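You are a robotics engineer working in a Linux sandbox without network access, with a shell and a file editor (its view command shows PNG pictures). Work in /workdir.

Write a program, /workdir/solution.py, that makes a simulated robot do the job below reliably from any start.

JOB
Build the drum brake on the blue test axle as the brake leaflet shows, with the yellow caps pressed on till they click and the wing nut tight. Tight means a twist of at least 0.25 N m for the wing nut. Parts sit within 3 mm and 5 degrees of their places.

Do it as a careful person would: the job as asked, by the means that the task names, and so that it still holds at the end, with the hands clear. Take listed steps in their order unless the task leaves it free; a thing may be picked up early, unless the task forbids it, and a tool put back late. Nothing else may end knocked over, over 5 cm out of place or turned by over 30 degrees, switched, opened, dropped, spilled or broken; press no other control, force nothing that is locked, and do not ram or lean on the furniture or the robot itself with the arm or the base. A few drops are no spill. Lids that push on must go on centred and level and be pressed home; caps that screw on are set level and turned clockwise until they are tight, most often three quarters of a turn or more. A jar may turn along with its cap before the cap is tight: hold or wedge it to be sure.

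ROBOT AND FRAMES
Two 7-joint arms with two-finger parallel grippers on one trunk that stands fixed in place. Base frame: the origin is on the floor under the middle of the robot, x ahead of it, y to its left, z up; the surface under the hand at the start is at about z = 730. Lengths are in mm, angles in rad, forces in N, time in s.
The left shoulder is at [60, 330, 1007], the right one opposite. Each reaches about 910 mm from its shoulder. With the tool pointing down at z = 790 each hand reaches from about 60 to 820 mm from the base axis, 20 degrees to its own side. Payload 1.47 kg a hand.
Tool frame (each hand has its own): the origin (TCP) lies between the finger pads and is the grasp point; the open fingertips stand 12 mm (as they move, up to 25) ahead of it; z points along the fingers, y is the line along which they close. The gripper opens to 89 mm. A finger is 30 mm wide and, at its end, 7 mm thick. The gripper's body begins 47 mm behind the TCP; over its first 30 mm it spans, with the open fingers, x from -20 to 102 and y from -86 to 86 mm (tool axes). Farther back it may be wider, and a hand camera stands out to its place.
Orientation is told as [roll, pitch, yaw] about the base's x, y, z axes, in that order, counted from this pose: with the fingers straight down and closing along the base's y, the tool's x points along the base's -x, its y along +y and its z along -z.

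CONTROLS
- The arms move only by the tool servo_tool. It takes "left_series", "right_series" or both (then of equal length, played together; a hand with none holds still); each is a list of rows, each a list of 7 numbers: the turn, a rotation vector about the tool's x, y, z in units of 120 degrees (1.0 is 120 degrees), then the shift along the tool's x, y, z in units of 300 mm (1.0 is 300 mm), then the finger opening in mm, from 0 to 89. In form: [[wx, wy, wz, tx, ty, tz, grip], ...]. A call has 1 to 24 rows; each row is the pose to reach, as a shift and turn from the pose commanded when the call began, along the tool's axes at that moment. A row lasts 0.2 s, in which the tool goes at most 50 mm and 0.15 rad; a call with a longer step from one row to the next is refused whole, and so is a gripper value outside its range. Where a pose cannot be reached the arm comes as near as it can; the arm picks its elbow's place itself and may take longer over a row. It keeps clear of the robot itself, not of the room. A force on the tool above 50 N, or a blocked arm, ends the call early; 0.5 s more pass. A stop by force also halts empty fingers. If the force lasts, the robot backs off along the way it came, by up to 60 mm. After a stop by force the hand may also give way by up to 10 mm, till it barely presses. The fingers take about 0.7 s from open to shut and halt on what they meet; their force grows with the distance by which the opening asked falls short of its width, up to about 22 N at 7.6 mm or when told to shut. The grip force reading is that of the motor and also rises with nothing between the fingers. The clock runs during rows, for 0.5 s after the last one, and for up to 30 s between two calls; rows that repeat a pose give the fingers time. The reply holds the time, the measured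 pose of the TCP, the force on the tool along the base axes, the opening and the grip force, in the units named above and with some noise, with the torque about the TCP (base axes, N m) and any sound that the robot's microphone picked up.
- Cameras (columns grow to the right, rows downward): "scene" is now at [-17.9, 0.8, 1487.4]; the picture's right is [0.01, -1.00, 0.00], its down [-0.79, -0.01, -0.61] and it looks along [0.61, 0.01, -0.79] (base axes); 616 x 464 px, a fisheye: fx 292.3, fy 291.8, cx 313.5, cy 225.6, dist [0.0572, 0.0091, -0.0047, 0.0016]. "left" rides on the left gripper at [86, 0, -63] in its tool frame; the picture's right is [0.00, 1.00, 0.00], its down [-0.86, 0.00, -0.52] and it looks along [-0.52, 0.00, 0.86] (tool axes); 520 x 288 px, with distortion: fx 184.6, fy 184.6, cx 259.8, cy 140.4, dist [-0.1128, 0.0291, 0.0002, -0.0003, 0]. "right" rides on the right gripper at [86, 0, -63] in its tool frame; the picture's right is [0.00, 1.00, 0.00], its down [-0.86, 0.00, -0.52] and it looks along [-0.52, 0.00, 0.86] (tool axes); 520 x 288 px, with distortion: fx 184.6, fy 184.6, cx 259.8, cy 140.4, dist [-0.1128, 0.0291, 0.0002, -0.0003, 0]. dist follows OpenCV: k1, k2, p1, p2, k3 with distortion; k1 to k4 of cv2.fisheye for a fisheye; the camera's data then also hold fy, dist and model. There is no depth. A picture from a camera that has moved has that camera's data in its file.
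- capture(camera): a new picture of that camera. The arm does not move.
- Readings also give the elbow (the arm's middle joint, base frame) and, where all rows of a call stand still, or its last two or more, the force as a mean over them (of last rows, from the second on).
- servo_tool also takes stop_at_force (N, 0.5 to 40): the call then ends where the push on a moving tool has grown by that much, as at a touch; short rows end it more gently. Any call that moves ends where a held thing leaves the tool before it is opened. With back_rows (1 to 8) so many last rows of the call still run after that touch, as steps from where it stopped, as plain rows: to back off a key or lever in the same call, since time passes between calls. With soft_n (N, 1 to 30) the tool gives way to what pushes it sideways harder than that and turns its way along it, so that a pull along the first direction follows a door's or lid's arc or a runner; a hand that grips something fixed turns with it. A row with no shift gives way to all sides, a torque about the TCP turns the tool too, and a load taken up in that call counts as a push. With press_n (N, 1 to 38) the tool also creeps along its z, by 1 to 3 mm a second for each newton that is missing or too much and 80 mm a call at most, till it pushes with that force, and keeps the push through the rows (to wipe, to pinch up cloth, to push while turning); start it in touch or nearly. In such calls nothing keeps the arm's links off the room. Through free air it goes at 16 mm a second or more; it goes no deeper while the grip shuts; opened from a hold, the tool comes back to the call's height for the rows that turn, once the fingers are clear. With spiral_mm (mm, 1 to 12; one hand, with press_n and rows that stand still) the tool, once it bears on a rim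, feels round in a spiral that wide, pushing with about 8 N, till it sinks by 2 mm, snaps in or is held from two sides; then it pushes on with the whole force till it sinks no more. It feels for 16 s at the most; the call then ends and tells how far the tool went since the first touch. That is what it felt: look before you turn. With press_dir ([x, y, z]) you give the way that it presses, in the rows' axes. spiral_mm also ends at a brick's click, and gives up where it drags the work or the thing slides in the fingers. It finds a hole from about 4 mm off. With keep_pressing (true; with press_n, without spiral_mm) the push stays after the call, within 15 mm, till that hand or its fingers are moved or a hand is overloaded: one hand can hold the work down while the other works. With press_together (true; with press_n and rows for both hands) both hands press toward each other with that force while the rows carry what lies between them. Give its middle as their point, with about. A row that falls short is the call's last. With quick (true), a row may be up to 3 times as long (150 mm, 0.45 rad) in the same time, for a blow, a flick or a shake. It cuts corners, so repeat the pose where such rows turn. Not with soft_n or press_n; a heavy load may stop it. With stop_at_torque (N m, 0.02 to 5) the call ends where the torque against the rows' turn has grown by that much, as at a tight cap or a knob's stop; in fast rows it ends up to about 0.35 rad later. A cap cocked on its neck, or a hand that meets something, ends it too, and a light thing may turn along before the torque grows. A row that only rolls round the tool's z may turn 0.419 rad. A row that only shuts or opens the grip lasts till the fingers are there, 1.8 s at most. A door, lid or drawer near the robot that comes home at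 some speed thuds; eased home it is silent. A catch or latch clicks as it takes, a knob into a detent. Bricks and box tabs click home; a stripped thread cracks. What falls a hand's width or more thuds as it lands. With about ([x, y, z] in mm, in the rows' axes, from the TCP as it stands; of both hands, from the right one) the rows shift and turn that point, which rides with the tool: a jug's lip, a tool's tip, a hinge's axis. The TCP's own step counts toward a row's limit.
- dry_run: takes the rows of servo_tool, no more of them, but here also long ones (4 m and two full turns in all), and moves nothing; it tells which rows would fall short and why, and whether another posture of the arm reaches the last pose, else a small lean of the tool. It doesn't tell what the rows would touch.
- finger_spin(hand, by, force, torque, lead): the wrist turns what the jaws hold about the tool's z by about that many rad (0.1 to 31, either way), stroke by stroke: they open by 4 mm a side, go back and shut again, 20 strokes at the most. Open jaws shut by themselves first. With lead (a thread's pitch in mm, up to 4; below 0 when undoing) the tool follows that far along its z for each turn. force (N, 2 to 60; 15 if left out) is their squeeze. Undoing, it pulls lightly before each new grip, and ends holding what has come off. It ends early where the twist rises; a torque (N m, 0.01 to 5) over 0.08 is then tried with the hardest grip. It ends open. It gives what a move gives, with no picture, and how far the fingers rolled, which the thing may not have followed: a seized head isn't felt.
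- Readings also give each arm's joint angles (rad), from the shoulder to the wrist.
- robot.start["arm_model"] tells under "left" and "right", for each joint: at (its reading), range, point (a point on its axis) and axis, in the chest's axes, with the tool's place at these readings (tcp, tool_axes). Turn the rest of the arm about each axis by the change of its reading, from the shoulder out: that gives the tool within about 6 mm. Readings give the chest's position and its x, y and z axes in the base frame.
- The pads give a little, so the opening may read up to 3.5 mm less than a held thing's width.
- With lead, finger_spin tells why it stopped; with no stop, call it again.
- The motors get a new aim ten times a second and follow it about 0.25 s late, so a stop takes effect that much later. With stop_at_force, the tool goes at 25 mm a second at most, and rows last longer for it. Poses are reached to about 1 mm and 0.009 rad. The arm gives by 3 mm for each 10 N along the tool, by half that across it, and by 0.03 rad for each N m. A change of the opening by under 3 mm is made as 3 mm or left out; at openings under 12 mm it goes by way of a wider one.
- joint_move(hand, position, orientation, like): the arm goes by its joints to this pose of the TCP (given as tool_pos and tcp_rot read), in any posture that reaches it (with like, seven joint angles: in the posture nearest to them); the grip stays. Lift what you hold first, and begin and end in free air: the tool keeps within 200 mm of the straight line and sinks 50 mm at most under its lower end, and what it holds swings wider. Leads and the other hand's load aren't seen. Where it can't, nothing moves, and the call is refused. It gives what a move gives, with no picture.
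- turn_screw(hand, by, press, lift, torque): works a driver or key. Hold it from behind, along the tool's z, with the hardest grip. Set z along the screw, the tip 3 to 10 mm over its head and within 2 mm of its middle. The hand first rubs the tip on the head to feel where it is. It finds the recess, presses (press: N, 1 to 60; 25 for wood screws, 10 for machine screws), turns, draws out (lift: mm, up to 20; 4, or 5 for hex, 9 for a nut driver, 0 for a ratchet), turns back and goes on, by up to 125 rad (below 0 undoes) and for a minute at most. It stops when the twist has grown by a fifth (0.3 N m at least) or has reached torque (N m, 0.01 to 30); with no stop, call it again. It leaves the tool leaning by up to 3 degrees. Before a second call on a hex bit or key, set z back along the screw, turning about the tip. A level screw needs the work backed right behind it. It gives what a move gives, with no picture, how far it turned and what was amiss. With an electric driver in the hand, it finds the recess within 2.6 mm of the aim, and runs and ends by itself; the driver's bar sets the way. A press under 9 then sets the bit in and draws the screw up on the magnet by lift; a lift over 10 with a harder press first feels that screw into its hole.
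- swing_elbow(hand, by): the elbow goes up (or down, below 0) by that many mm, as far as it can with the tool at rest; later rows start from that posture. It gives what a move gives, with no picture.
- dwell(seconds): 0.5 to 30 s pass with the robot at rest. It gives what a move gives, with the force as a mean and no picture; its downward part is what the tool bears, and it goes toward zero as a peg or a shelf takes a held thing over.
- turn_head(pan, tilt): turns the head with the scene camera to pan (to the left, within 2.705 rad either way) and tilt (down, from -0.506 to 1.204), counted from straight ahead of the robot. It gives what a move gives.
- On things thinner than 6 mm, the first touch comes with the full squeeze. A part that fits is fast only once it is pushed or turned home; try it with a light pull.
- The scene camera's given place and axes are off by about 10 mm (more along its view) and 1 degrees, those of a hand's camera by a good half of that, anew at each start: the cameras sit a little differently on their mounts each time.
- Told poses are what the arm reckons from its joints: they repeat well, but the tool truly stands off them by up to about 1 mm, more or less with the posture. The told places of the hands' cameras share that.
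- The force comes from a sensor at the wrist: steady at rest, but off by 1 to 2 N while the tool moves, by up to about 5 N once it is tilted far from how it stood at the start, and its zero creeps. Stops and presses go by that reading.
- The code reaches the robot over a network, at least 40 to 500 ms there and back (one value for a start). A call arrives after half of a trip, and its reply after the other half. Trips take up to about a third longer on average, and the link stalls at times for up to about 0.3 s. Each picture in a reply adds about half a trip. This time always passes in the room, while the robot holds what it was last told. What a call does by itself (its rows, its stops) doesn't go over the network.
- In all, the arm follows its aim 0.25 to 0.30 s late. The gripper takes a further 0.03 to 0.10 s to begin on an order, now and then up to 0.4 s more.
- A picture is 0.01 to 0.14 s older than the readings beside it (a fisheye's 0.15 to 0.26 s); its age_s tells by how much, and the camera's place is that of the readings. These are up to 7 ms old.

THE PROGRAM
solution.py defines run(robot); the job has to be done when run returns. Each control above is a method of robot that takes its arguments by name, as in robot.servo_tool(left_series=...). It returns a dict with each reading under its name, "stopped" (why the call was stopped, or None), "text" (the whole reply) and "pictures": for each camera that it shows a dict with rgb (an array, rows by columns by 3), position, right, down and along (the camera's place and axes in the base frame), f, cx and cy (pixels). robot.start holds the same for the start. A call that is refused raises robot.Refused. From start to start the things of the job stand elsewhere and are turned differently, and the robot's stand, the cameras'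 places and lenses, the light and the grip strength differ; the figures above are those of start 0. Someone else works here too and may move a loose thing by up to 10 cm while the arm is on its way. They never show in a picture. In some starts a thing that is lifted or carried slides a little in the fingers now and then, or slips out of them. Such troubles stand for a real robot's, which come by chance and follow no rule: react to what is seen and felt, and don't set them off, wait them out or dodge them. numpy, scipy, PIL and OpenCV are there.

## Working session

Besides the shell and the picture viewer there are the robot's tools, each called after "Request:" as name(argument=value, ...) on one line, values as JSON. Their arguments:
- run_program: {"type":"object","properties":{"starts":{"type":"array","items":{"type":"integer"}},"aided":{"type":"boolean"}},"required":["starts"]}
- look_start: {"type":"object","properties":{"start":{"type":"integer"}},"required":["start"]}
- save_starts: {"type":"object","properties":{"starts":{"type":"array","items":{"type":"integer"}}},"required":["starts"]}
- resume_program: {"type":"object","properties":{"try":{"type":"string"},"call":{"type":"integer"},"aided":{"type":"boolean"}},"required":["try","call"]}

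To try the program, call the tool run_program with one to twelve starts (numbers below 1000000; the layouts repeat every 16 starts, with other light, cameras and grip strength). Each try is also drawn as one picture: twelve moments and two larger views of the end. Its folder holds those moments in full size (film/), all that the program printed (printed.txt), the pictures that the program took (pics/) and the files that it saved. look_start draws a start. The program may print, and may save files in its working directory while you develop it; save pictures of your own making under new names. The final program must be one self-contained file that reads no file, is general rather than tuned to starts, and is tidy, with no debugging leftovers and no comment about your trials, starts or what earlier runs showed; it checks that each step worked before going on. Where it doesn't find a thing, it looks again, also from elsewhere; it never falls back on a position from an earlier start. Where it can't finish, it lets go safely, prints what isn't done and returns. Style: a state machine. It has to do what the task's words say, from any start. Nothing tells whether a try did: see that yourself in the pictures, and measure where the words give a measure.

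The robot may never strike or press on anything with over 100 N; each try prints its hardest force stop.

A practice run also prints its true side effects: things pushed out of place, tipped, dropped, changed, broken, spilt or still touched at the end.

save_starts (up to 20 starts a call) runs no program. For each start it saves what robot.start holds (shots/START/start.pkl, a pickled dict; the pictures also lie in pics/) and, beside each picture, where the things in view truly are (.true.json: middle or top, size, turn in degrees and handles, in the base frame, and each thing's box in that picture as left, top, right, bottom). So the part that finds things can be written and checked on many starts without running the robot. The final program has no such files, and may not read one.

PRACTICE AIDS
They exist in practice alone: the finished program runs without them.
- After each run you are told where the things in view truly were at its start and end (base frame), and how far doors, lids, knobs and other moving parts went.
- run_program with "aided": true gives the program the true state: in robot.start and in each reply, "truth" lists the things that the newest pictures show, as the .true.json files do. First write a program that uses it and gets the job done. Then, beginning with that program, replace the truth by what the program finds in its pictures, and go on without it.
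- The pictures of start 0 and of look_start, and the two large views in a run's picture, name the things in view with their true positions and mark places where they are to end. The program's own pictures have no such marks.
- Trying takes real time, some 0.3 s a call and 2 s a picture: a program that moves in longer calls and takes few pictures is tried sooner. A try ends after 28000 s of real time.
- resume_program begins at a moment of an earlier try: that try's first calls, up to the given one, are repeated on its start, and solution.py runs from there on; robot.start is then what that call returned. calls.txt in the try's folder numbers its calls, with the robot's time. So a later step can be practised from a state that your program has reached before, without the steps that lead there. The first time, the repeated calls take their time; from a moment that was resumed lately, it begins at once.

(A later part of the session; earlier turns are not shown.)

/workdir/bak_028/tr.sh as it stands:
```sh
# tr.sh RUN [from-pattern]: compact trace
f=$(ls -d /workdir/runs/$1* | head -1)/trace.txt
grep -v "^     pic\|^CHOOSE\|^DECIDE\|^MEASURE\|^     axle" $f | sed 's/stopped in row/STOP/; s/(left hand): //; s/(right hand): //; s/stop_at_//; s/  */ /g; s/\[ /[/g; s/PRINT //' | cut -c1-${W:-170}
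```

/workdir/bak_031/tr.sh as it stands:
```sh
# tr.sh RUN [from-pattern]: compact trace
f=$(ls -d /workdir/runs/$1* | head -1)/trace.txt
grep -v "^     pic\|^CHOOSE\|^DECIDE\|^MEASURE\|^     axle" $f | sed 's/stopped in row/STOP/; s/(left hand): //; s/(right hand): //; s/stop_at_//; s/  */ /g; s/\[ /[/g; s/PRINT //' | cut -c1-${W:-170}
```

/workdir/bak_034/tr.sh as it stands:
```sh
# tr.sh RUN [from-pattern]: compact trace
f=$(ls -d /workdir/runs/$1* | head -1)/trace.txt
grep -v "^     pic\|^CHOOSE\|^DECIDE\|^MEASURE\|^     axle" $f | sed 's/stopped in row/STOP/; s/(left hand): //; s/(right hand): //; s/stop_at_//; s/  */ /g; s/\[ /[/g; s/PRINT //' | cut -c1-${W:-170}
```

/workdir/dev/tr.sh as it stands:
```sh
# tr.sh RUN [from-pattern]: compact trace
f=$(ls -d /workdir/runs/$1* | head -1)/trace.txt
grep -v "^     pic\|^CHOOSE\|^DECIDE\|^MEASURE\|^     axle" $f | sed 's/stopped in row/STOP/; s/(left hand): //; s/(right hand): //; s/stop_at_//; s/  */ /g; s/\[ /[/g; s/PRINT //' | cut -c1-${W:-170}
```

```bash
cd /workdir/dev && W=230 sh tr.sh 035_start313 | grep -v "^ #\|^ cloud" | tail -150
```

```text
FIND_BASE #0 t0 cpu0 
SURVEY #6 t8 cpu0 
 swing_elbow 24 left None [0.796, 0.815, -0.38, 1.222, 0.089, 1.33, 2.313] [247.0, 168.0, 1173.1] [603.5, 40.6, 851.2] [-0.2, 0.5, -0.4] 
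 swing_elbow 37 left None [1.379, -0.194, -1.599, 2.377, -0.26, 0.412, -0.035] [100.1, 396.8, 1294.0] [552.8, 426.7, 899.2] [-0.1, 0.0, 0.4] 
 joint_move 40 left None [-0.223, -0.195, -0.007, 2.049, -0.003, 1.292, -0.229] [54.0, 329.1, 1305.1] [468.8, 426.6, 1036.8] [0.0, 0.2, 0.0] 
 swing_elbow 84 right None [2.131, -0.035, -1.241, 2.334, -0.531, 0.653, 1.286] [99.0, -297.9, 1300.1] [392.2, 14.5, 900.5] [0.0, 0.2, -0.4] 
 joint_move 87 right None [0.922, -0.199, 0.031, 2.051, 0.007, 1.288, 0.949] [55.0, -334.1, 1305.3] [302.2, 13.3, 1036.9] [0.0, 0.0, 0.1] 
INSPECT #117 t124 cpu86 plate 
 near plate score 40851 match 0.67 moved 0.9 [518. 327.8 729.9][0. -0. -92.9]
 plan left cost 0.29 w 27.6 open 41.6 37.6 fall 1.6 tool [0. 0. 31.9][0. 0. 22.5] goal None
PICK #138 t179 cpu87 plate [0.01 0.55 0.45]
 held w 26.1 grasp err [-0.29 0.04 0.3 0. -0. 0. ]
EXTRACT #157 t198 cpu87 plate 
INSERT #157 t198 cpu87 plate 
 check held plate [0.52 2039.88] 0 [0.73 0.58 0.44 0.39 0.47 0.61 0.63 0.67 0.67] [0.23 0.65 0.49 -0. -0. -0. ]
INSPECT #172 t224 cpu88 plate 
 swing_elbow 181 left None [-0.014, 0.546, 0.552, 1.557, -0.363, 1.119, -1.593] [251.2, 305.0, 1233.9] [614.6, 94.9, 907.0] [0.1, 0.5, 0.1] 
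 near plate score 32420 match 0.65 moved 0.9 [611.2 100.8 760.5][0. 0. -90.2]
CHECK #182 t237 cpu89 plate 
 check plate [0.24 0.48 0.33 -0. 0. -0.01]
 plate fitted
INSPECT #182 t237 cpu89 cam 
 near cam score 1494 match 0.64 moved 1.1 [769.7 -171.7 731.3][0. 0. 37.2]
 plan right cost 1.34 w 7.6 open 21.6 17.6 fall 0.0 tool [0. 3.7 54.5][0. 11.2 90. ] goal None
PICK #203 t264 cpu90 cam [1.09 0.78 -0.52]
 held w 8.1 grasp err [-0.08 0. 0.27 0. 0. 0. ]
EXTRACT #222 t284 cpu90 cam 
INSERT #222 t284 cpu90 cam 
 check held cam [0.62 69.43] 0 [0.64 0.61 0.37 0.61 0.49] [-0.14 -0.05 0.39 0. -0.01 0. ]
INSPECT #235 t304 cpu91 cam 
 swing_elbow 238 right None [-0.03, -0.812, -0.258, 2.525, -0.19, 1.412, -2.103] [-118.1, -338.2, 1246.2] [299.1, -429.2, 1020.2] [0.2, 0.6, 0.7] 
 near cam score 380 match 0.56 moved 1.8 [569.5 100.8 745.1][0. 0. 89.8]
CHECK #248 t325 cpu91 cam 
 check cam [0.02 1.38 0.25 0. 0. 3.14]
 cam fitted
INSPECT #248 t325 cpu91 leading shoe 
 near leading shoe score 12454 match 0.76 moved 1.7 [471.1 -136.3 731.1][-0. -0. 68.9]
 plan right cost 0.80 w 9.7 open 23.7 15.7 fall 0.3 tool [50.1 0. 39.9][0. 0. -90.] goal None
PICK #269 t352 cpu93 leading shoe [0.58 1.06 0.19]
 held w 9.9 grasp err [-0.09 0. 0.1 0. 0. 0. ]
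EXTRACT #291 t377 cpu94 leading shoe 
INSERT #291 t377 cpu94 leading shoe 
 check held leading shoe [0.58 914.65] 0 [0.77 0.4 0.35 0.41 0.44] [0.33 0.16 0.14 -0. 0. -0.02]
INSPECT #309 t406 cpu94 leading shoe 
 near leading shoe score 5208 match 0.75 moved 2.2 [611.7 100.7 764.8][-0. -0. -89.8]
CHECK #320 t424 cpu95 leading shoe 
 check leading shoe [0.18 0.81 0.03 -0. 0. 0. ]
 leading shoe fitted
INSPECT #320 t424 cpu95 trailing shoe 
 swing_elbow 323 left None [-0.738, 0.218, 1.054, 2.286, -0.344, 0.738, -2.149] [156.0, 356.0, 1287.1] [497.7, 199.5, 848.0] [0.2, 0.7, -0.1] 
 near trailing shoe score 12271 match 0.79 moved 0.9 [481.8 163.2 729.7][-0. 0. -93.4]
 plan left cost 0.47 w 9.7 open 23.7 15.7 fall 0.4 tool [-50.1 0. 39.9][0. 0. -90.] goal None
 swing_elbow 333 left None [-0.192, 0.375, 0.632, 1.899, -0.274, 0.948, 0.567] [210.0, 328.0, 1264.1] [559.2, 131.9, 880.2] [0.5, 0.9, -0.1] 
 joint_move 336 left None [0.363, -0.199, 0.014, 2.053, 0.0, 1.29, 0.377] [54.0, 332.1, 1304.8] [450.3, 175.1, 1036.8] [0.4, 0.9, -0.1] 
PICK #346 t456 cpu97 trailing shoe [0.36 0.56 0.03]
 held w 9.9 grasp err [0.43 0. -0.39 0. 0. 0. ]
EXTRACT #366 t476 cpu97 trailing shoe 
INSERT #366 t476 cpu97 trailing shoe 
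 check held trailing shoe [0.58 997.88] 0 [0.68 0.61 0.32 0.35 0.4 ] [-0.12 -0.46 0.24 -0. -0.01 0.01]
INSPECT #382 t501 cpu98 trailing shoe 
 near trailing shoe score 3251 match 0.75 moved 0.7 [611.5 101.2 764.9][-0. -0. -90.]
CHECK #391 t515 cpu98 trailing shoe 
 check trailing shoe [-0.26 0.27 -0.19 -0. 0. -0. ]
 trailing shoe fitted
CLOSE_SHOES #391 t515 cpu98 trailing shoe 
 check pinch 75.3 [-1.4 -0.6 0.5]
INSPECT #398 t528 cpu99 spring 
 near spring score 2745 match 0.76 moved 0.8 [588.4 -167.5 745.8][-0. 0. -100.8]
 plan right cost 1.75 w 79 open 89.0 89.0 fall 10.5 tool [0. 0. 12.3][0. 0. -90.] goal None
 posts [array([33.12, -21.75]), array([-32.83, -21.66])]
PICK #419 t556 cpu101 spring [0.78 0.98 -0.23]
 held w 79.2 grasp err [-0.16 0. 0.12 0. -0. -0.01]
EXTRACT #438 t576 cpu101 spring 
INSERT #438 t576 cpu101 spring 
 check held spring [0.78 351.19] 0 [0.83 0.46 0.29 0.83 0.82] [-0.06 0.2 -0.25 0. 0.01 -0. ]
DROP_ON #441 t580 cpu102 spring 
 check tamp -0.7628574001097377 [0.6 0.5 1.3]
INSPECT #451 t596 cpu102 spring 
 near spring score 1374 match 0.72 moved 2.2 [589.3 100.7 779.7][-0. 0. -89.]
CHECK #462 t613 cpu103 spring 
 check spring [-0.18 0.27 0.1 -0. 0. 0.02]
 spring fitted
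SEARCH #462 t613 cpu103 
 swing_elbow 474 left None [0.518, 0.513, -0.141, 1.618, 0.145, 1.018, 1.517] [227.9, 242.7, 1237.0] [604.9, 86.2, 875.2] [0.1, 1.2, -0.1] 
 swing_elbow 487 left None [0.983, -0.113, -1.299, 2.414, 0.026, 0.414, -0.354] [90.9, 374.0, 1300.0] [529.7, 470.2, 900.2] [0.1, 0.9, 0.6] 
 joint_move 490 left None [-0.349, -0.201, -0.003, 2.054, -0.002, 1.286, -0.354] [53.1, 328.2, 1304.8] [454.3, 475.1, 1037.1] [0.1, 1.1, 0.2] 
 swing_elbow 522 right None [0.934, 0.208, -1.129, 2.098, 0.398, 1.295, -2.747] [147.1, -292.1, 1289.2] [467.1, -340.1, 901.3] [1.0, 0.3, 1.2] 
 joint_move 525 right None [-0.026, -0.199, -0.117, 2.049, -0.021, 1.292, -2.487] [53.1, -335.9, 1305.1] [475.1, -394.1, 1037.1] [0.3, 0.5, 0.7] 
SEARCH #549 t702 cpu109 
 check axle search spring None
SEARCH #575 t743 cpu143 
 swing_elbow 599 left None [-1.18, -0.185, 1.082, 2.47, 0.468, 0.435, -0.466] [91.1, 285.0, 1300.3] [529.7, 380.3, 900.5] [-0.2, 1.3, 0.8] 
 swing_elbow 603 left None [-1.019, -0.206, 1.218, 2.463, 0.293, 0.408, -0.021] [80.0, 268.1, 1297.0] [531.0, 251.4, 900.4] [-0.1, 1.5, 0.8] 
 joint_move 606 left None [0.202, -0.199, 0.0, 2.053, 0.002, 1.286, 0.204] [53.9, 331.0, 1305.0] [471.7, 244.4, 1036.8] [-0.3, 1.3, 0.6] 
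SEARCH #656 t854 cpu149 
 swing_elbow 659 right None [2.496, 0.789, -2.962, 2.529, 0.133, 1.391, -2.466] [-71.0, -219.0, 1250.0] [300.4, -430.3, 1019.0] [0.3, 0.5, 0.6] 
 joint_move 662 right None [-0.363, -0.201, -0.028, 2.053, -0.007, 1.29, -2.311] [53.0, -328.8, 1305.0] [447.6, -491.4, 1037.6] [0.9, 0.3, 0.3] 
 check axle search spring None
SEARCH #688 t905 cpu186 
 swing_elbow 712 left None [1.319, -0.042, -1.525, 2.381, 0.077, 0.407, -0.281] [107.8, 352.8, 1300.1] [552.5, 425.5, 901.2] [-0.3, 1.1, 1.0] 
 joint_move 715 left None [-0.213, -0.195, -0.017, 2.047, -0.003, 1.292, -0.227] [53.9, 330.1, 1304.9] [469.3, 426.7, 1037.3] [-0.2, 1.0, 0.4] 
SEARCH #768 t1011 cpu193 
 check axle search spring None
SEARCH #794 t1056 cpu226 
GIVE_UP #794 t1056 cpu226 
 not done: spring, link, cap, cap, sleeve, drum, washer, nut
FINISH #794 t1056 cpu226 
 swing_elbow 797 left None [-2.913, 0.874, 2.707, 2.515, -0.33, 1.457, -1.941] [-124.1, 395.2, 1231.0] [299.9, 429.7, 1019.2] [-0.1, 1.0, 0.4] 
 joint_move 800 left None [-0.361, -0.197, -0.03, 2.049, -0.009, 1.292, -2.306] [53.9, 328.8, 1305.2] [447.8, 491.5, 1037.2] [-0.2, 1.1, 0.4] 
```

```bash
cd /workdir/dev && wc -l p*.py x_dev.py && ls /workdir/runs/035_start313 && cat p70_job.py
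```

```text
   319 p10_geom.py
   162 p20_parts.py
   251 p30_camera.py
    66 p35_base.py
   314 p40_find.py
   314 p50_hand.py
   185 p60_plan.py
   800 p70_job.py
    93 x_dev.py
  2504 total
calls.txt
film
film.png
joints.txt
pics
printed.txt
solution.py
states.pkl
trace.txt


# ---------------------------------------------------------------------------
# The job, as a state machine: each state is a method that returns the next.
# ---------------------------------------------------------------------------

class Part:
    def __init__(self, name):
        self.kind, self.shape = KINDS[name], SHAPES[name]
        self.name, self.T, self.fast = name, None, False

    @property
    def middle(self):
        return apply(self.T, self.shape.middle)


def swung(T, side, angle):
    """A shoe's pose after it has swung outward round its anchor pin."""
    return T @ pose(anchor(side)) @ pose(R=rz(side * angle)) @ pose(-anchor(side))


SHOES = {'leading shoe': 1, 'trailing shoe': -1}
PROBES = [np.zeros(3)] + [rz(2 * PI * k / n + r) @ [r, 0, 0] for r, n in ((0.7, 5), (1.4, 9), (2.1, 12)) for k in range(n)]


class Job:
    def __init__(self, robot):
        self.robot = robot
        self.hands = [Hand(robot, 'left'), Hand(robot, 'right')]
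        self.hand = None
        self.parts = [Part(step.name) for step in STEPS]
        self.done, self.undone = [], 0
        self.axle = self.board = self.ground = None
        self.part = self.plan = self.seat = self.origin = None
        self.tries, self.failed = Counter(), []
        self.hints, self.stuck, self.crowding = [], set(), set()
        self.clearing = self.shaken = False

    def run(self):
        state = self.find_base
        while state:
            try:
                state = state()
            except Dropped:
                state = self.lose
            except (Snag, self.robot.Refused) as snag:
                print(f'{state.__name__}: {snag}')
                state = self.recover if state not in (self.give_up, self.finish) else None

    def again(self, what, most):
        """Counts a try at something in this step; tells whether it is still allowed."""
        self.tries[what] += 1
        return self.tries[what] <= most

    # What is known of the room.

    @property
    def step(self):
        return STEPS[len(self.done)]

    def fitted(self, name):
        return next((part for part in self.done if part.name == name), None)

    def loose(self):
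        return [part for part in self.parts if part not in self.done and part.T is not None]

    def missing(self):
        return [part for part in self.parts if part.T is None]

    def from_axle(self, point):
        return float(np.linalg.norm(point[:2] - self.axle[:2, 3]))

    def things(self, *without):
        known = [(SHAPES['base'], self.axle), (SHAPES['board'], self.board)]
        known += [(part.shape, part.T) for part in self.parts if part not in without]
        return [(shape, T) for shape, T in known if T is not None]

    def obstacles(self, *without):
        points = [apply(T, shape.points) for shape, T in self.things(*without)]
        return np.vstack(points + [self.ground.clutter if self.ground else np.zeros((0, 3))])

    def measure_axle(self, views):
        T = fit(SHAPES['base'], self.axle, views, [1.5, 1.5, 0.5, 1e-4, 1e-4, 0.004], self.things()[1:])
        for part in self.done:
            part.T = T @ inv(self.axle) @ part.T
        self.axle = T

    def seat_of(self, step):
        if step.carrier == 'axle':
            return self.axle @ pose(step.seat)
        if step.carrier == 'plate':
            return self.fitted('plate').T @ pose(np.subtract(step.seat, STEPS[0].seat))
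        ends = [apply(self.fitted(name).T, (34 * side, step.seat[1], 15)) for name, side in SHOES.items()]
        return pose(np.mean(ends, 0), rz(heading(ends[0] - ends[1])))

    def is_seated(self, part, step, skew_limit=rad(6)):
        """Whether a part lies where a step wants it, as nearly as pictures can tell."""
        if part.name != step.name or part.name in ('cap', 'nut') and not part.fast:
            return False
        seat = self.seat_of(step)
        if part.name == 'nut':
            seat = pose(seat[:3, 3], rz(heading(part.T[:, 0])))
        height = np.clip((apply(seat, part.shape.middle) - part.middle)[2], -1.5, 1.5)
        skew = min(np.linalg.norm(turn_vector((seat[:3, :3] @ twin).T @ part.T[:3, :3])) for twin in part.kind.twins)
        limit = 5.2 if part.name in SHOES else 4.5 if part.fast else 3.2
        return part.kind.apart(shifted(part.T, height * UP), seat) < limit and (part.name != 'cam' or skew < skew_limit)

    def under_plate(self, points):
        """Which points lie within the outline of the fitted plate, with a little to spare."""
        xy = apply(inv(self.axle), points)[:, :2]
        return (np.linalg.norm(xy, axis=1) < 72) | (np.linalg.norm(xy - TORQUE_PIN[:2], axis=1) < 16)

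    def in_the_way(self, part):
        """Whether a loose part lies on the brake, or where the plate is to go, without being due there."""
        points = apply(part.T, part.shape.points)
        if self.done:
            points = points[points[:, 2] > TABLE + 34]
        return self.under_plate(points).any() and (self.clearing or part.name != self.step.name) or part in self.crowding

    def free_spots(self, part, near):
        """A few places on the table with room for a part and the fingers, each with a cost."""
        ground, taken = self.ground, np.zeros(self.ground.clear.shape, bool)
        cells = np.rint((self.obstacles(part)[:, :2] - ground.low) / ground.CELL).astype(int)
        taken[tuple(np.clip(cells, 0, np.array(taken.shape) - 1).T)] = True
        room = np.minimum(ndimage.distance_transform_edt(~taken) * ground.CELL, ground.clear - 25) - part.shape.radius
        to_axle = np.linalg.norm(ground.xy - self.axle[:2, 3], axis=2)
        reach = np.min([np.linalg.norm(ground.xy - hand.shoulder[:2], axis=2) for hand in self.hands], 0)
        away = np.linalg.norm(ground.xy - near[:2], axis=2)
        costs = (0.003 * (to_axle + away) + 0.3 * self.tries['decide'] * (away < 50) + 0.05 * np.maximum(0, 38 - room)
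                 + 0.02 * np.maximum(0, reach - 620) + 0.02 * np.maximum(0, 290 - ground.xy[..., 0]))
        costs[(room < 8) | (to_axle < 100 + part.shape.radius)] = np.inf
        spots = []
        while len(spots) < 5 and np.isfinite(costs.min()):
            xy = ground.xy.reshape(-1, 2)[costs.argmin()]
            spots.append((costs.min(), np.r_[xy, TABLE]))
            costs[np.linalg.norm(ground.xy - xy, axis=2) < 90] = np.inf
        return spots

    # Looking.

    def park(self, hand):
        if not hand.is_at(hand.home):
            hand.reach(hand.home, self.obstacles(), winding=1.1)

    def use(self, hand):
        for other in self.hands:
            if other is not hand:
                self.park(other)
        self.hand = hand
        return hand

    def hand_near(self, point):
        return self.use(min(self.hands, key=lambda hand: max(480, np.linalg.norm(point[:2] - hand.shoulder[:2]))
                            - 40 * (hand is self.hand)))

    def look_round(self, target, distance, count=3, slant=0.42):
        """Pictures of a point from several sides."""
        hand, obstacles, pictures = self.hand_near(target), self.obstacles(), []
        hand.opening = WIDE
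        first = yaw_of(hand.aim[:3, :3]) + 0.5 * self.tries['look']
        sides = sorted((first + 2 * PI * k / count for k in range(count)),
                       key=lambda side: (side - heading(target - hand.shoulder)) % (2 * PI))
        for side in sides if hand.present_turn() < PI else sides[::-1]:
            stances = [(abs(off) + 1.5 * abs(lean - slant) + 0.5 * abs(STEEP + way * lean), side + off + PI * (way > 0), STEEP + way * lean)
                       for off in np.radians(np.arange(-90, 91, 15)) for lean in np.arange(0.1, 0.95, 0.16) for way in (-1, 1)]
            pictures.append(hand.view(target, distance, obstacles, stances) or hand.view(target, distance + 50, obstacles, stances))
        return list(filter(None, pictures))

    def look_down(self, hand, targets):
        stances = [(abs(lean) * 5 + 0.7 * abs(math.sin(yaw)), yaw, STEEP + lean)
                   for yaw in np.radians(np.arange(0, 360, 15)) for lean in (-0.42, -0.21, 0, 0.21, 0.42, 0.63)]
        self.use(hand).opening = WIDE
        return list(filter(None, (hand.view(target, 250, self.obstacles(), stances) for target in targets)))

    def look_over_table(self, hand):
        shift = (0, 45, -45)[self.tries['survey'] % 3]
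        grid = [(x, y) for x, row in ((-160, (70, 210, 340)), (0, (340, 210, 70)), (170, (70, 210, 340))) for y in row]
        grid.append((270, 330))
        return self.look_down(hand, [np.r_[self.axle[:2, 3] + [x - abs(shift) / 2, hand.sign * (y + shift) - 15], TABLE + 10]
                                     for x, y in grid])

    def recognise(self, pictures, low, high):
        """Checks the parts in a stretch of the table and finds missing ones; gives the places that want a closer look."""
        for part in self.loose():
            views = best_views(pictures, part.middle, 4)
            if len(views) > 1 and (low < part.middle[:2]).all() and (part.middle[:2] < high).all():
                others = self.things(part)
                T = fit(part.shape, part.T, views, [2, 2, 1, 0.01, 0.01, 0.05], others)
                if edge_match(part.shape, T, views, others)[0] < 0.4:
                    part.T = None
        doubts = []
        for smallest in (60, 0, 0):
            missing = [part for part in self.missing() if part.shape.radius > smallest]
            if not missing:
                continue
            finder, finds, before = Finder(pictures, self.things(), self.ground), [], len(missing)
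            for cloud, family in finder.clouds(low, high):
                finds += finder.explain(cloud, [kind for kind in KINDS.values() if kind.tone in family
                                                and any(part.kind is kind for part in missing)])[:1]
            for find in sorted(finds, key=lambda find: -find.score):
                part = next((part for part in missing if part.kind is find.kind), None)
                if part and find.convincing:
                    part.T = find.T
                    missing.remove(part)
            doubts = [apply(find.T, find.kind.shape.middle) for find in sorted(finds, key=lambda find: -find.match)
                      if find.match > 0.25 and not any(part.T is find.T for part in self.parts)]
            if len(missing) == before and not smallest:
                break
        return doubts[:5]

    def search_axle(self):
        """Looks for missing parts among those on the axle, where their colour may not give them away."""
        middle = self.axle[:3, 3] + 50 * UP
        views = self.look_round(middle, 170, 4, 0.3)
        self.measure_axle(views)
        for part in self.missing():
            find = Finder(views, self.things(), self.ground).search(part.kind, middle - [80, 80, 50], middle + 80, part.kind.rests)
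            print('check axle search', part.name, find and (find.score, find.match, find.T[:3, 3]))
            if find and find.convincing:
                part.T = find.T

    # The states.

    def find_base(self):
        if not self.again('base', 4):
            return self.give_up
        for hand in self.hands:
            self.park(hand)
        self.robot.turn_head(pan=(-0.35, 0, 0.35)[self.tries['base'] % 3], tilt=0.9)
        patches = blue_patches(Picture(self.robot.capture(camera='scene')['pictures']['scene']))
        if not patches:
            return self.find_base
        self.axle = patches[0][0]
        return self.survey

    def survey(self):
        """Calibrates both cameras on the base, then maps the table and finds the parts."""
        pictures = []
        for hand in self.hands:
            self.use(hand)
            target, views = self.axle[:3, 3] + 35 * UP, []
            for wrist, pitch, distance in ((40, -15, 200), (90, 5, 170), (135, 30, 190), (180, 10, 165),
                                           (250, -10, 190), (310, 15, 170))[::hand.sign]:
                stances = [(abs(tip) / 10 + abs(off) / 15, heading(target - hand.shoulder) + rad(wrist + off), rad(pitch + tip))
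                           for tip in range(-40, 41, 10) for off in range(-30, 31, 15)]
                views += filter(None, [hand.view(target, distance, self.obstacles(), stances)])
            axle = calibrate(hand, views, self.axle[:3, 3]) if views else None
            if axle is None:
                return self.find_base
            self.axle = axle
            views += self.look_over_table(hand)
            self.axle = fit(SHAPES['base'], axle, best_views(views, axle[:3, 3], 12), LEVEL * [3, 3, 1, 1, 1, 0.03],
                            reaches=(3, 2, 2, 1.5, 1.2, 1.2), calibrate=hand)
            pictures += views
        self.ground = Ground(pictures, self.axle)
        self.board = find_board(self.ground, pictures, self.things())
        self.hints = self.recognise(pictures, self.axle[:2, 3] - [310, 500], self.axle[:2, 3] + [370, 450])
        self.tries.clear()
        return self.choose

    def choose(self):
        """Picks what to do next: clear the way, look for what is missing, or fit the part that is due."""
        if len(self.done) == len(STEPS):
            return self.finish
        if not self.again('choose', 40):
            return self.give_up
        strays = [part for part in self.loose() if self.in_the_way(part)]
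        self.clearing &= bool(strays)
        if self.hints and self.missing() and not self.clearing:
            return self.search
        if self.shaken and not self.clearing:
            return self.audit
        if strays:
            self.part = max(set(strays) - self.stuck, key=lambda part: part.middle[2], default=None)
            return self.inspect if self.part else self.take_back
        if self.step.name == 'spring' and not self.fitted('spring') and not self.tries['shoes']:
            return self.close_shoes
        self.part = min((part for part in self.loose() if part.name == self.step.name),
                        key=lambda part: self.from_axle(part.middle), default=None)
        return self.inspect if self.part else self.search

    def search(self):
        """Looks for missing parts at the likely places, then over the whole table, then under the drum."""
        self.tries['look'] += 1
        if self.hints:
            near = np.r_[self.hints[0][:2], TABLE + 20]
            self.hints = [hint for hint in self.hints if np.linalg.norm(hint[:2] - near[:2]) > 60]
            self.recognise(self.look_round(near, 225, 4, 0.3), near[:2] - 135, near[:2] + 135)
            if self.missing() and self.from_axle(near) < 140:
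                self.search_axle()
            return self.choose
        if not self.again('survey', 3):
            return self.give_up
< truncated lines 313-515 >
... 3), 4.0, stop_at_force=14):
                raise Snag('the part is caught')
            self.shaken |= points[:, 2].max() > TABLE + 34
        return self.insert if self.plan.goal is None else self.set_down

    def way_round(self, goal):
        """Corners of a way that keeps a small part from passing over the open brake more than it must."""
        hand, centre = self.hand, self.axle[:2, 3]
        if len(self.done) < 4 or hand.load.shape.radius > 30:
            return []
        radius = 82 + hand.load.shape.radius
        ends = apply(hand.at @ hand.grasp, hand.load.shape.middle)[:2] - centre, goal[:2] - centre
        first, last = map(heading, ends)
        spans = np.linalg.norm(ends, axis=1)
        if spans.max() < radius:
            return []
        if spans[0] < 12:
            first = last = self.way_in(last)
        if spans[1] < 12:
            last = self.way_in(first)
        sweep, tangents = wrap(last - first), np.arccos(radius / np.maximum(spans, radius))
        angles = [first] * int(spans[0] < radius) + [first + np.sign(sweep) * a for a in np.arange(tangents[0], abs(sweep) - tangents[1], 0.4)]
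        return [centre + radius * rz(a)[:2, 0] for a in angles + [last] * int(spans[1] < radius)]

    def way_in(self, bearing):
        """The bearing nearest to this one on which to pass between the rim and the axle: along a spoke, once the drum is on."""
        drum = self.fitted('drum')
        return bearing + wrap(heading(drum.T[:, 1]) - bearing, rad(72)) if drum else bearing

    def carry(self, T):
        """Brings the held part to above a pose; gives the tool's pose for it."""
        hand, obstacles = self.hand, self.obstacles()
        hand.go(hand.clear_of(T @ inv(hand.grasp), obstacles, 12), obstacles, self.way_round(apply(T, hand.load.shape.middle)))
        self.review_grasp()
        return T @ inv(hand.grasp)

    def review_grasp(self):
        """Looks whether the held part has slid or turned in the fingers, and takes that into account."""
        hand = self.hand
        kind, views, others = hand.load.kind, [hand.look()], self.things()
        held = hand.at @ hand.grasp
        frame = pose(apply(held, self.plan.grasp.centre), hand.at[:3, :3])
        spin = 0.1 if kind.name in ('plate', 'drum', *SHOES) else 0.01
        down = -hand.at[2, :3] * [1, 0, 1]
        moves = [np.r_[slide * down, 0, pitch, 0] for slide, pitch in ((0, 0), (4, 0), (8, 0), (0, 0.2), (0, -0.2))]
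        moves += [np.r_[0, 0, 0, 0, 0, a] for a in (-0.3, -0.15, 0.15, 0.3) if kind.name in ('plate', 'drum')]
        spread = np.r_[0.3 + 2 * np.abs(down), 0.01, 0.1, spin]
        fits = [fit(kind.shape, start @ inv(frame) @ held, views, spread, others, (4, 3, 2, 1.5, 1.2, 1.2), start)
                for move in moves for start in [frame @ twist(move)]]
        matches = np.array([edge_match(kind.shape, T, views, others) for T in fits])
        best = (matches[:, 0] * matches[:, 1] / (matches[:, 1] + 20) + 0.08 * (np.arange(len(fits)) == 0)).argmax()
        change = untwist(inv(frame) @ fits[best] @ inv(held) @ frame)
        print('check held', kind.name, np.round(edge_match(kind.shape, held, views, others), 2), best, matches[:, 0], change.round(3))
        change[:3] = down * (change[:3] @ down)
        if np.linalg.norm(change[:3]) < 2.2 and abs(change[4]) * kind.shape.radius < 2.2 or matches[best].prod() < 40:
            change[:5] = 0
        hand.grasp = inv(hand.at) @ frame @ twist(change) @ inv(frame) @ held

    def let_go(self, opening):
        hand, part = self.hand, self.hand.load
        part.T, hand.load = hand.at @ hand.grasp, None
        hand.set_fingers(opening)
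        hand.move_by(-hand.aim[:3, 2] * (40 if lean(hand.aim) > 0.5 else 4), 4.0)
        hand.move(hand.clear_of(hand.aim, self.obstacles(), 15), 20.0)

    def put(self, goal, fall, opening):
        hand = self.hand
        tool = self.carry(goal)
        hand.settle(pose([*tool[:2, 3], hand.aim[2, 3]], tool[:3, :3]), within=1.5)
        if hand.lower(tool[2, 3] + fall + 4, 4.0, 5) or hand.lower(tool[2, 3] + fall - 2.5, 1.0, 3.5):
            hand.move_by(0.6 * UP)
        self.let_go(opening)

    def set_down(self):
        self.put(self.plan.goal, self.plan.fall, self.plan.release)
        return self.inspect if self.part.name == self.step.name and not self.clearing else self.choose

    def insert(self):
        """Takes the held part to its seat; a shoe goes on swung out a little, clear of the cam."""
        hand, step, plan, part = self.hand, self.step, self.plan, self.part
        seat, side = self.seat @ plan.twin, SHOES.get(part.name)
        entry = swung(seat, side, 0.025) if side else seat
        self.carry(entry)
        if not step.catches:
            return self.drop_on
        self.approach(entry, step.catches[0])
        self.thread(entry @ inv(hand.grasp), step.catches[0])
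        if part.name == 'nut':
            return self.fasten
        if part.name == 'cap':
            return self.press
        tool = seat @ inv(hand.grasp)
        for catch in step.catches[1:]:
            if not (self.slide(tool[2, 3] + catch + 2.5, 4.0) and self.slide(tool[2, 3] + catch - 4, 1.0)):
                raise Snag('the part sticks')
        if side:
            hand.move(hand.aim @ inv(entry @ inv(hand.grasp)) @ tool, 1.0, rest=1)
        if not self.slide(tool[2, 3] + plan.fall + 2.5, 4.0) and hand.at[2, 3] > tool[2, 3] + min(12, step.catches[-1] - 4):
            raise Snag('the part sticks')
        if hand.lower(tool[2, 3] + (plan.fall if plan.fall > 0.5 else -1.5), 1.0, 5):
            hand.move_by(0.7 * UP)
        self.let_go(plan.release)
        part.T = seat
        return self.inspect

    def drop_on(self):
        """Lets the spring go right over its posts, and pushes it down with the fingertips."""
        hand, seat = self.hand, self.seat @ self.plan.twin
        tool = seat @ inv(hand.grasp)
        hand.settle(shifted(tool, (self.plan.fall + 4) * UP))
        hand.settle(shifted(tool, (self.plan.fall + 0.3) * UP), within=0.45)
        self.let_go(self.plan.release)
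        self.part.T = seat
        inward = unit((self.axle[:3, 3] - seat[:3, 3]) * [1, 1, 0])
        self.tamp(pose(seat[:3, 3] + 7 * inward + 4.7 * UP, hand.aim[:3, :3]), 36.0)
        return self.inspect

    def seat_shoe(self):
        """Pushes a shoe that is cocked on its anchor pin down by the boss."""
        seat = self.seat_of(self.step)
        boss = seat @ pose(anchor(SHOES[self.part.name]) + 21.7 * UP)
        self.tamp(self.handiest([boss @ pose(R=rz(yaw) @ DOWN) for yaw in (0, PI)]), 13.0)
        self.part.T = seat
        return self.inspect

    def handiest(self, tools):
        """Of some poses of the tool, the one that an arm takes most easily; that arm is put to use."""
        hand, tool = max(((hand, tool) for hand in self.hands for tool in tools),
                         key=lambda choice: min(40, choice[0].slack(choice[1])) + 10 * (choice[0] is self.hand))
        self.use(hand)
        return tool

    def tamp(self, tips, opening):
        """Pushes down with the fingertips as far as a pose."""
        hand, tool = self.hand, shifted(tips, fingertip(opening) * UP)
        hand.opening = opening
        if np.linalg.norm(hand.aim[:2, 3] - tool[:2, 3]) > 15 or not np.allclose(hand.aim[:3, :3], tool[:3, :3], atol=0.05):
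            hand.go(hand.clear_of(tool, self.obstacles(), 15), self.obstacles())
        hand.settle(shifted(tool, 14 * UP), within=1.0)
        for force in (4, 10):
            if not hand.lower(tool[2, 3] - 2, 1.3, force) or hand.at[2, 3] < tool[2, 3] + 2:
                break
        print('check tamp', hand.at[2, 3] - tool[2, 3], hand.push)
        hand.move(hand.clear_of(hand.aim, self.obstacles(), 15), 15.0)

    def approach(self, entry, catch):
        """Lowers the held part to just above its pin; an early touch tells how far it has slid down in the fingers."""
        hand = self.hand
        tool = entry @ inv(hand.grasp)
        top = tool[2, 3] + catch
        hand.settle(pose([*tool[:2, 3], hand.aim[2, 3]], tool[:3, :3]), within=1.0)
        if hand.lower(top + 12, 4.5, 6):
            raise Snag('the part met something')
        if hand.lower(top + 2.5, 1.4, 3.5):
            hand.grasp = inv(hand.at) @ shifted(hand.at @ hand.grasp, UP * (top - hand.at[2, 3]))
            hand.move_by(3 * UP)

    def thread(self, tool, catch):
        """Gets the held part onto its pin, feeling round for it if it lands on top."""
        hand, top = self.hand, tool[2, 3] + catch
        for offset in PROBES if self.part.name in SHOES else PROBES[:3]:
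            hand.settle(shifted(tool, offset + (catch + 2.5) * UP))
            if hand.lower(top - 4.5, 0.9, 3.5) and hand.at[2, 3] > top - 2 and self.part.name not in SHOES:
                hand.bear_down(8, 3, spiral_mm=4)
            if hand.at[2, 3] < top - 2:
                return
            hand.move_by(3 * UP)
        raise Snag('the part does not go on')

    def slide(self, z, step):
        """Lowers the part along its pin, giving way to what pushes it sideways; tells whether it got down."""
        hand = self.hand
        for _ in range(4):
            if not hand.lower(z, step, 7) or hand.at[2, 3] < z + 0.7:
                return True
            hand.move_by(2 * UP + np.clip(0.2 * hand.push * [1, 1, 0], -0.8, 0.8))
        return False

    def turn_in_place(self):
        """Turns a part that is on its pin to face the right way."""
        hand, seat = self.hand, self.seat @ self.plan.twin
        spin = heading((seat[:3, :3] @ self.origin[:3, :3].T)[:, 0])
        pivot = pose(self.origin[:3, 3])
        hand.move(pivot @ pose(UP, rz(spin)) @ inv(pivot) @ hand.aim, 2.0, rest=2)
        self.let_go(self.plan.release)
        self.part.T = seat
        return self.inspect

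    def press(self):
        """Presses the cap on till it clicks, or holds against a light pull."""
        hand, part = self.hand, self.part
        hand.heard, centred = '', hand.at
        for force in (16, 22, 28):
            hand.bear_down(force, 12)
            if hand.heard:
                break
        hand.move(pose([*centred[:2, 3], hand.at[2, 3] + 1.5], centred[:3, :3]), rest=1)
        part.fast = bool(hand.heard) or hand.move_by(5 * UP, 0.7, stop_at_force=3)
        self.let_go(self.plan.release)
        part.T, part.fast = self.seat, part.fast or bool(hand.heard)
        return self.inspect

    def fasten(self):
        """Runs the wing nut down in half turns till it is tight."""
        hand, part = self.hand, self.part
        start, lowest = hand.at, (self.seat @ self.plan.twin @ inv(hand.grasp))[2, 3]
        part.T, hand.load = start @ hand.grasp, None

        def at(angle, turned):
            return shifted(start @ pose(R=rz(angle)), UP * max(lowest - start[2, 3], -PITCH * turned / (2 * PI)))

        def advance(to, step, **options):
            way = np.linspace(0, to - angle, math.ceil((to - angle) / step) + 1)[1:]
            stopped = hand.play([at(angle + a, turned + a) for a in way] + [at(to, turned + to - angle)], **options)
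            moved = wrap(heading((inv(at(angle, turned)) @ hand.aim)[:, 0]) - PI / 2) + PI / 2
            return stopped, angle + moved, turned + moved

        angle = turned = 0.0
        while not part.fast and turned < 2 * PI * (THREAD / PITCH + 4):
            if angle > PI - 0.05:
                hand.set_fingers(60)
                hand.play([at(angle - PI * k / 9, turned) for k in range(1, 10)])
                angle -= PI
                hand.settle(at(angle, turned))
                hand.grip(23)
                if not 18 < hand.width < 30:
                    raise Snag('the nut is not between the fingers')
            stiff, angle, turned = advance(PI, rad(15), stop_at_torque=0.13)
            for _ in range(13 * stiff):
                before = hand.wrench[2]
                _, angle, turned = advance(angle + rad(5), rad(2.6))
                part.fast = min(before + 0.15, hand.wrench[2]) > 0.45
                if part.fast:
                    print(f'wing nut tightened to {hand.wrench[2]:.2f} N m')
                    break
        part.T = hand.at @ pose(R=rz(-rad(27))) @ hand.grasp
        hand.set_fingers(60)
        hand.move(hand.clear_of(hand.aim, self.obstacles(), 20), 20.0)
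        return self.inspect

    def check(self):
        """Books a part that was seen to sit in its place, and goes on to the next step."""
        part = self.part
        print(f'check {part.name}', untwist(inv(self.seat_of(self.step)) @ part.T).round(2))
        part.T = self.seat_of(self.step)
        self.done.append(part)
        print(f'{part.name} fitted')
        self.tries.clear()
        self.failed.clear()
        for hand in self.hands:
            hand.refused.clear()
        return self.choose

    def lose(self):
        hand = self.hand
        print(f'the {hand.load.name} slipped out')
        self.hints.insert(0, hand.at[:3, 3])
        self.shaken |= self.from_axle(hand.at[:3, 3]) < 160
        hand.load = None
        hand.move_by(UP * max(10, TABLE + 150 - hand.aim[2, 3]), 20.0)
        return self.search

    def recover(self):
        """Backs off after a snag, and puts down what the hand holds."""
        hand = self.hand
        if not self.again('snag', 12) or self.ground is None:
            return self.give_up
        self.failed += filter(None, [self.plan])
        self.shaken |= self.from_axle(hand.at[:3, 3]) < 100 and hand.at[2, 3] < TABLE + 130
        if hand.load:
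            hand.move(hand.clear_of(hand.aim, self.obstacles(), 9), 8.0)
            self.put(self.resting_place(), 0, self.plan.opening)
        else:
            hand.set_fingers(min(WIDE, max(hand.opening, hand.width + 8)))
            hand.move(hand.clear_of(shifted(hand.aim, 10 * UP), self.obstacles(), 15), 15.0)
        self.park(hand)
        return self.choose

    def resting_place(self):
        """Where to put the held part down, lying the way it lay before."""
        hand, part = self.hand, self.hand.load
        boxes, obstacles = grown(hand.boxes(), 4), self.obstacles()
        for _, spot in self.free_spots(part, hand.at[:3, 3]):
            for yaw in (0, 0.8, -0.8, 1.6, -1.6, PI):
                R = rz(yaw) @ self.origin[:3, :3]
                goal = pose(spot + part.kind.depth(R) * UP - R @ part.shape.middle, R)
                tool = goal @ inv(hand.grasp)
                if hand.slack(tool) > 10 and rise(tool, boxes, obstacles, TABLE - 99) <= 0:
                    return goal
        return self.origin

    def give_up(self):
        print('not done:', ', '.join(step.name for step in STEPS[len(self.done):]))
        if self.hand and self.hand.load:
            self.hand.lower(TABLE + 20, 4.0, 4)
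            self.let_go(self.plan.opening)
        return self.finish

    def finish(self):
        for hand in self.hands:
            self.park(hand)


def run(robot):
    Job(robot).run()
```

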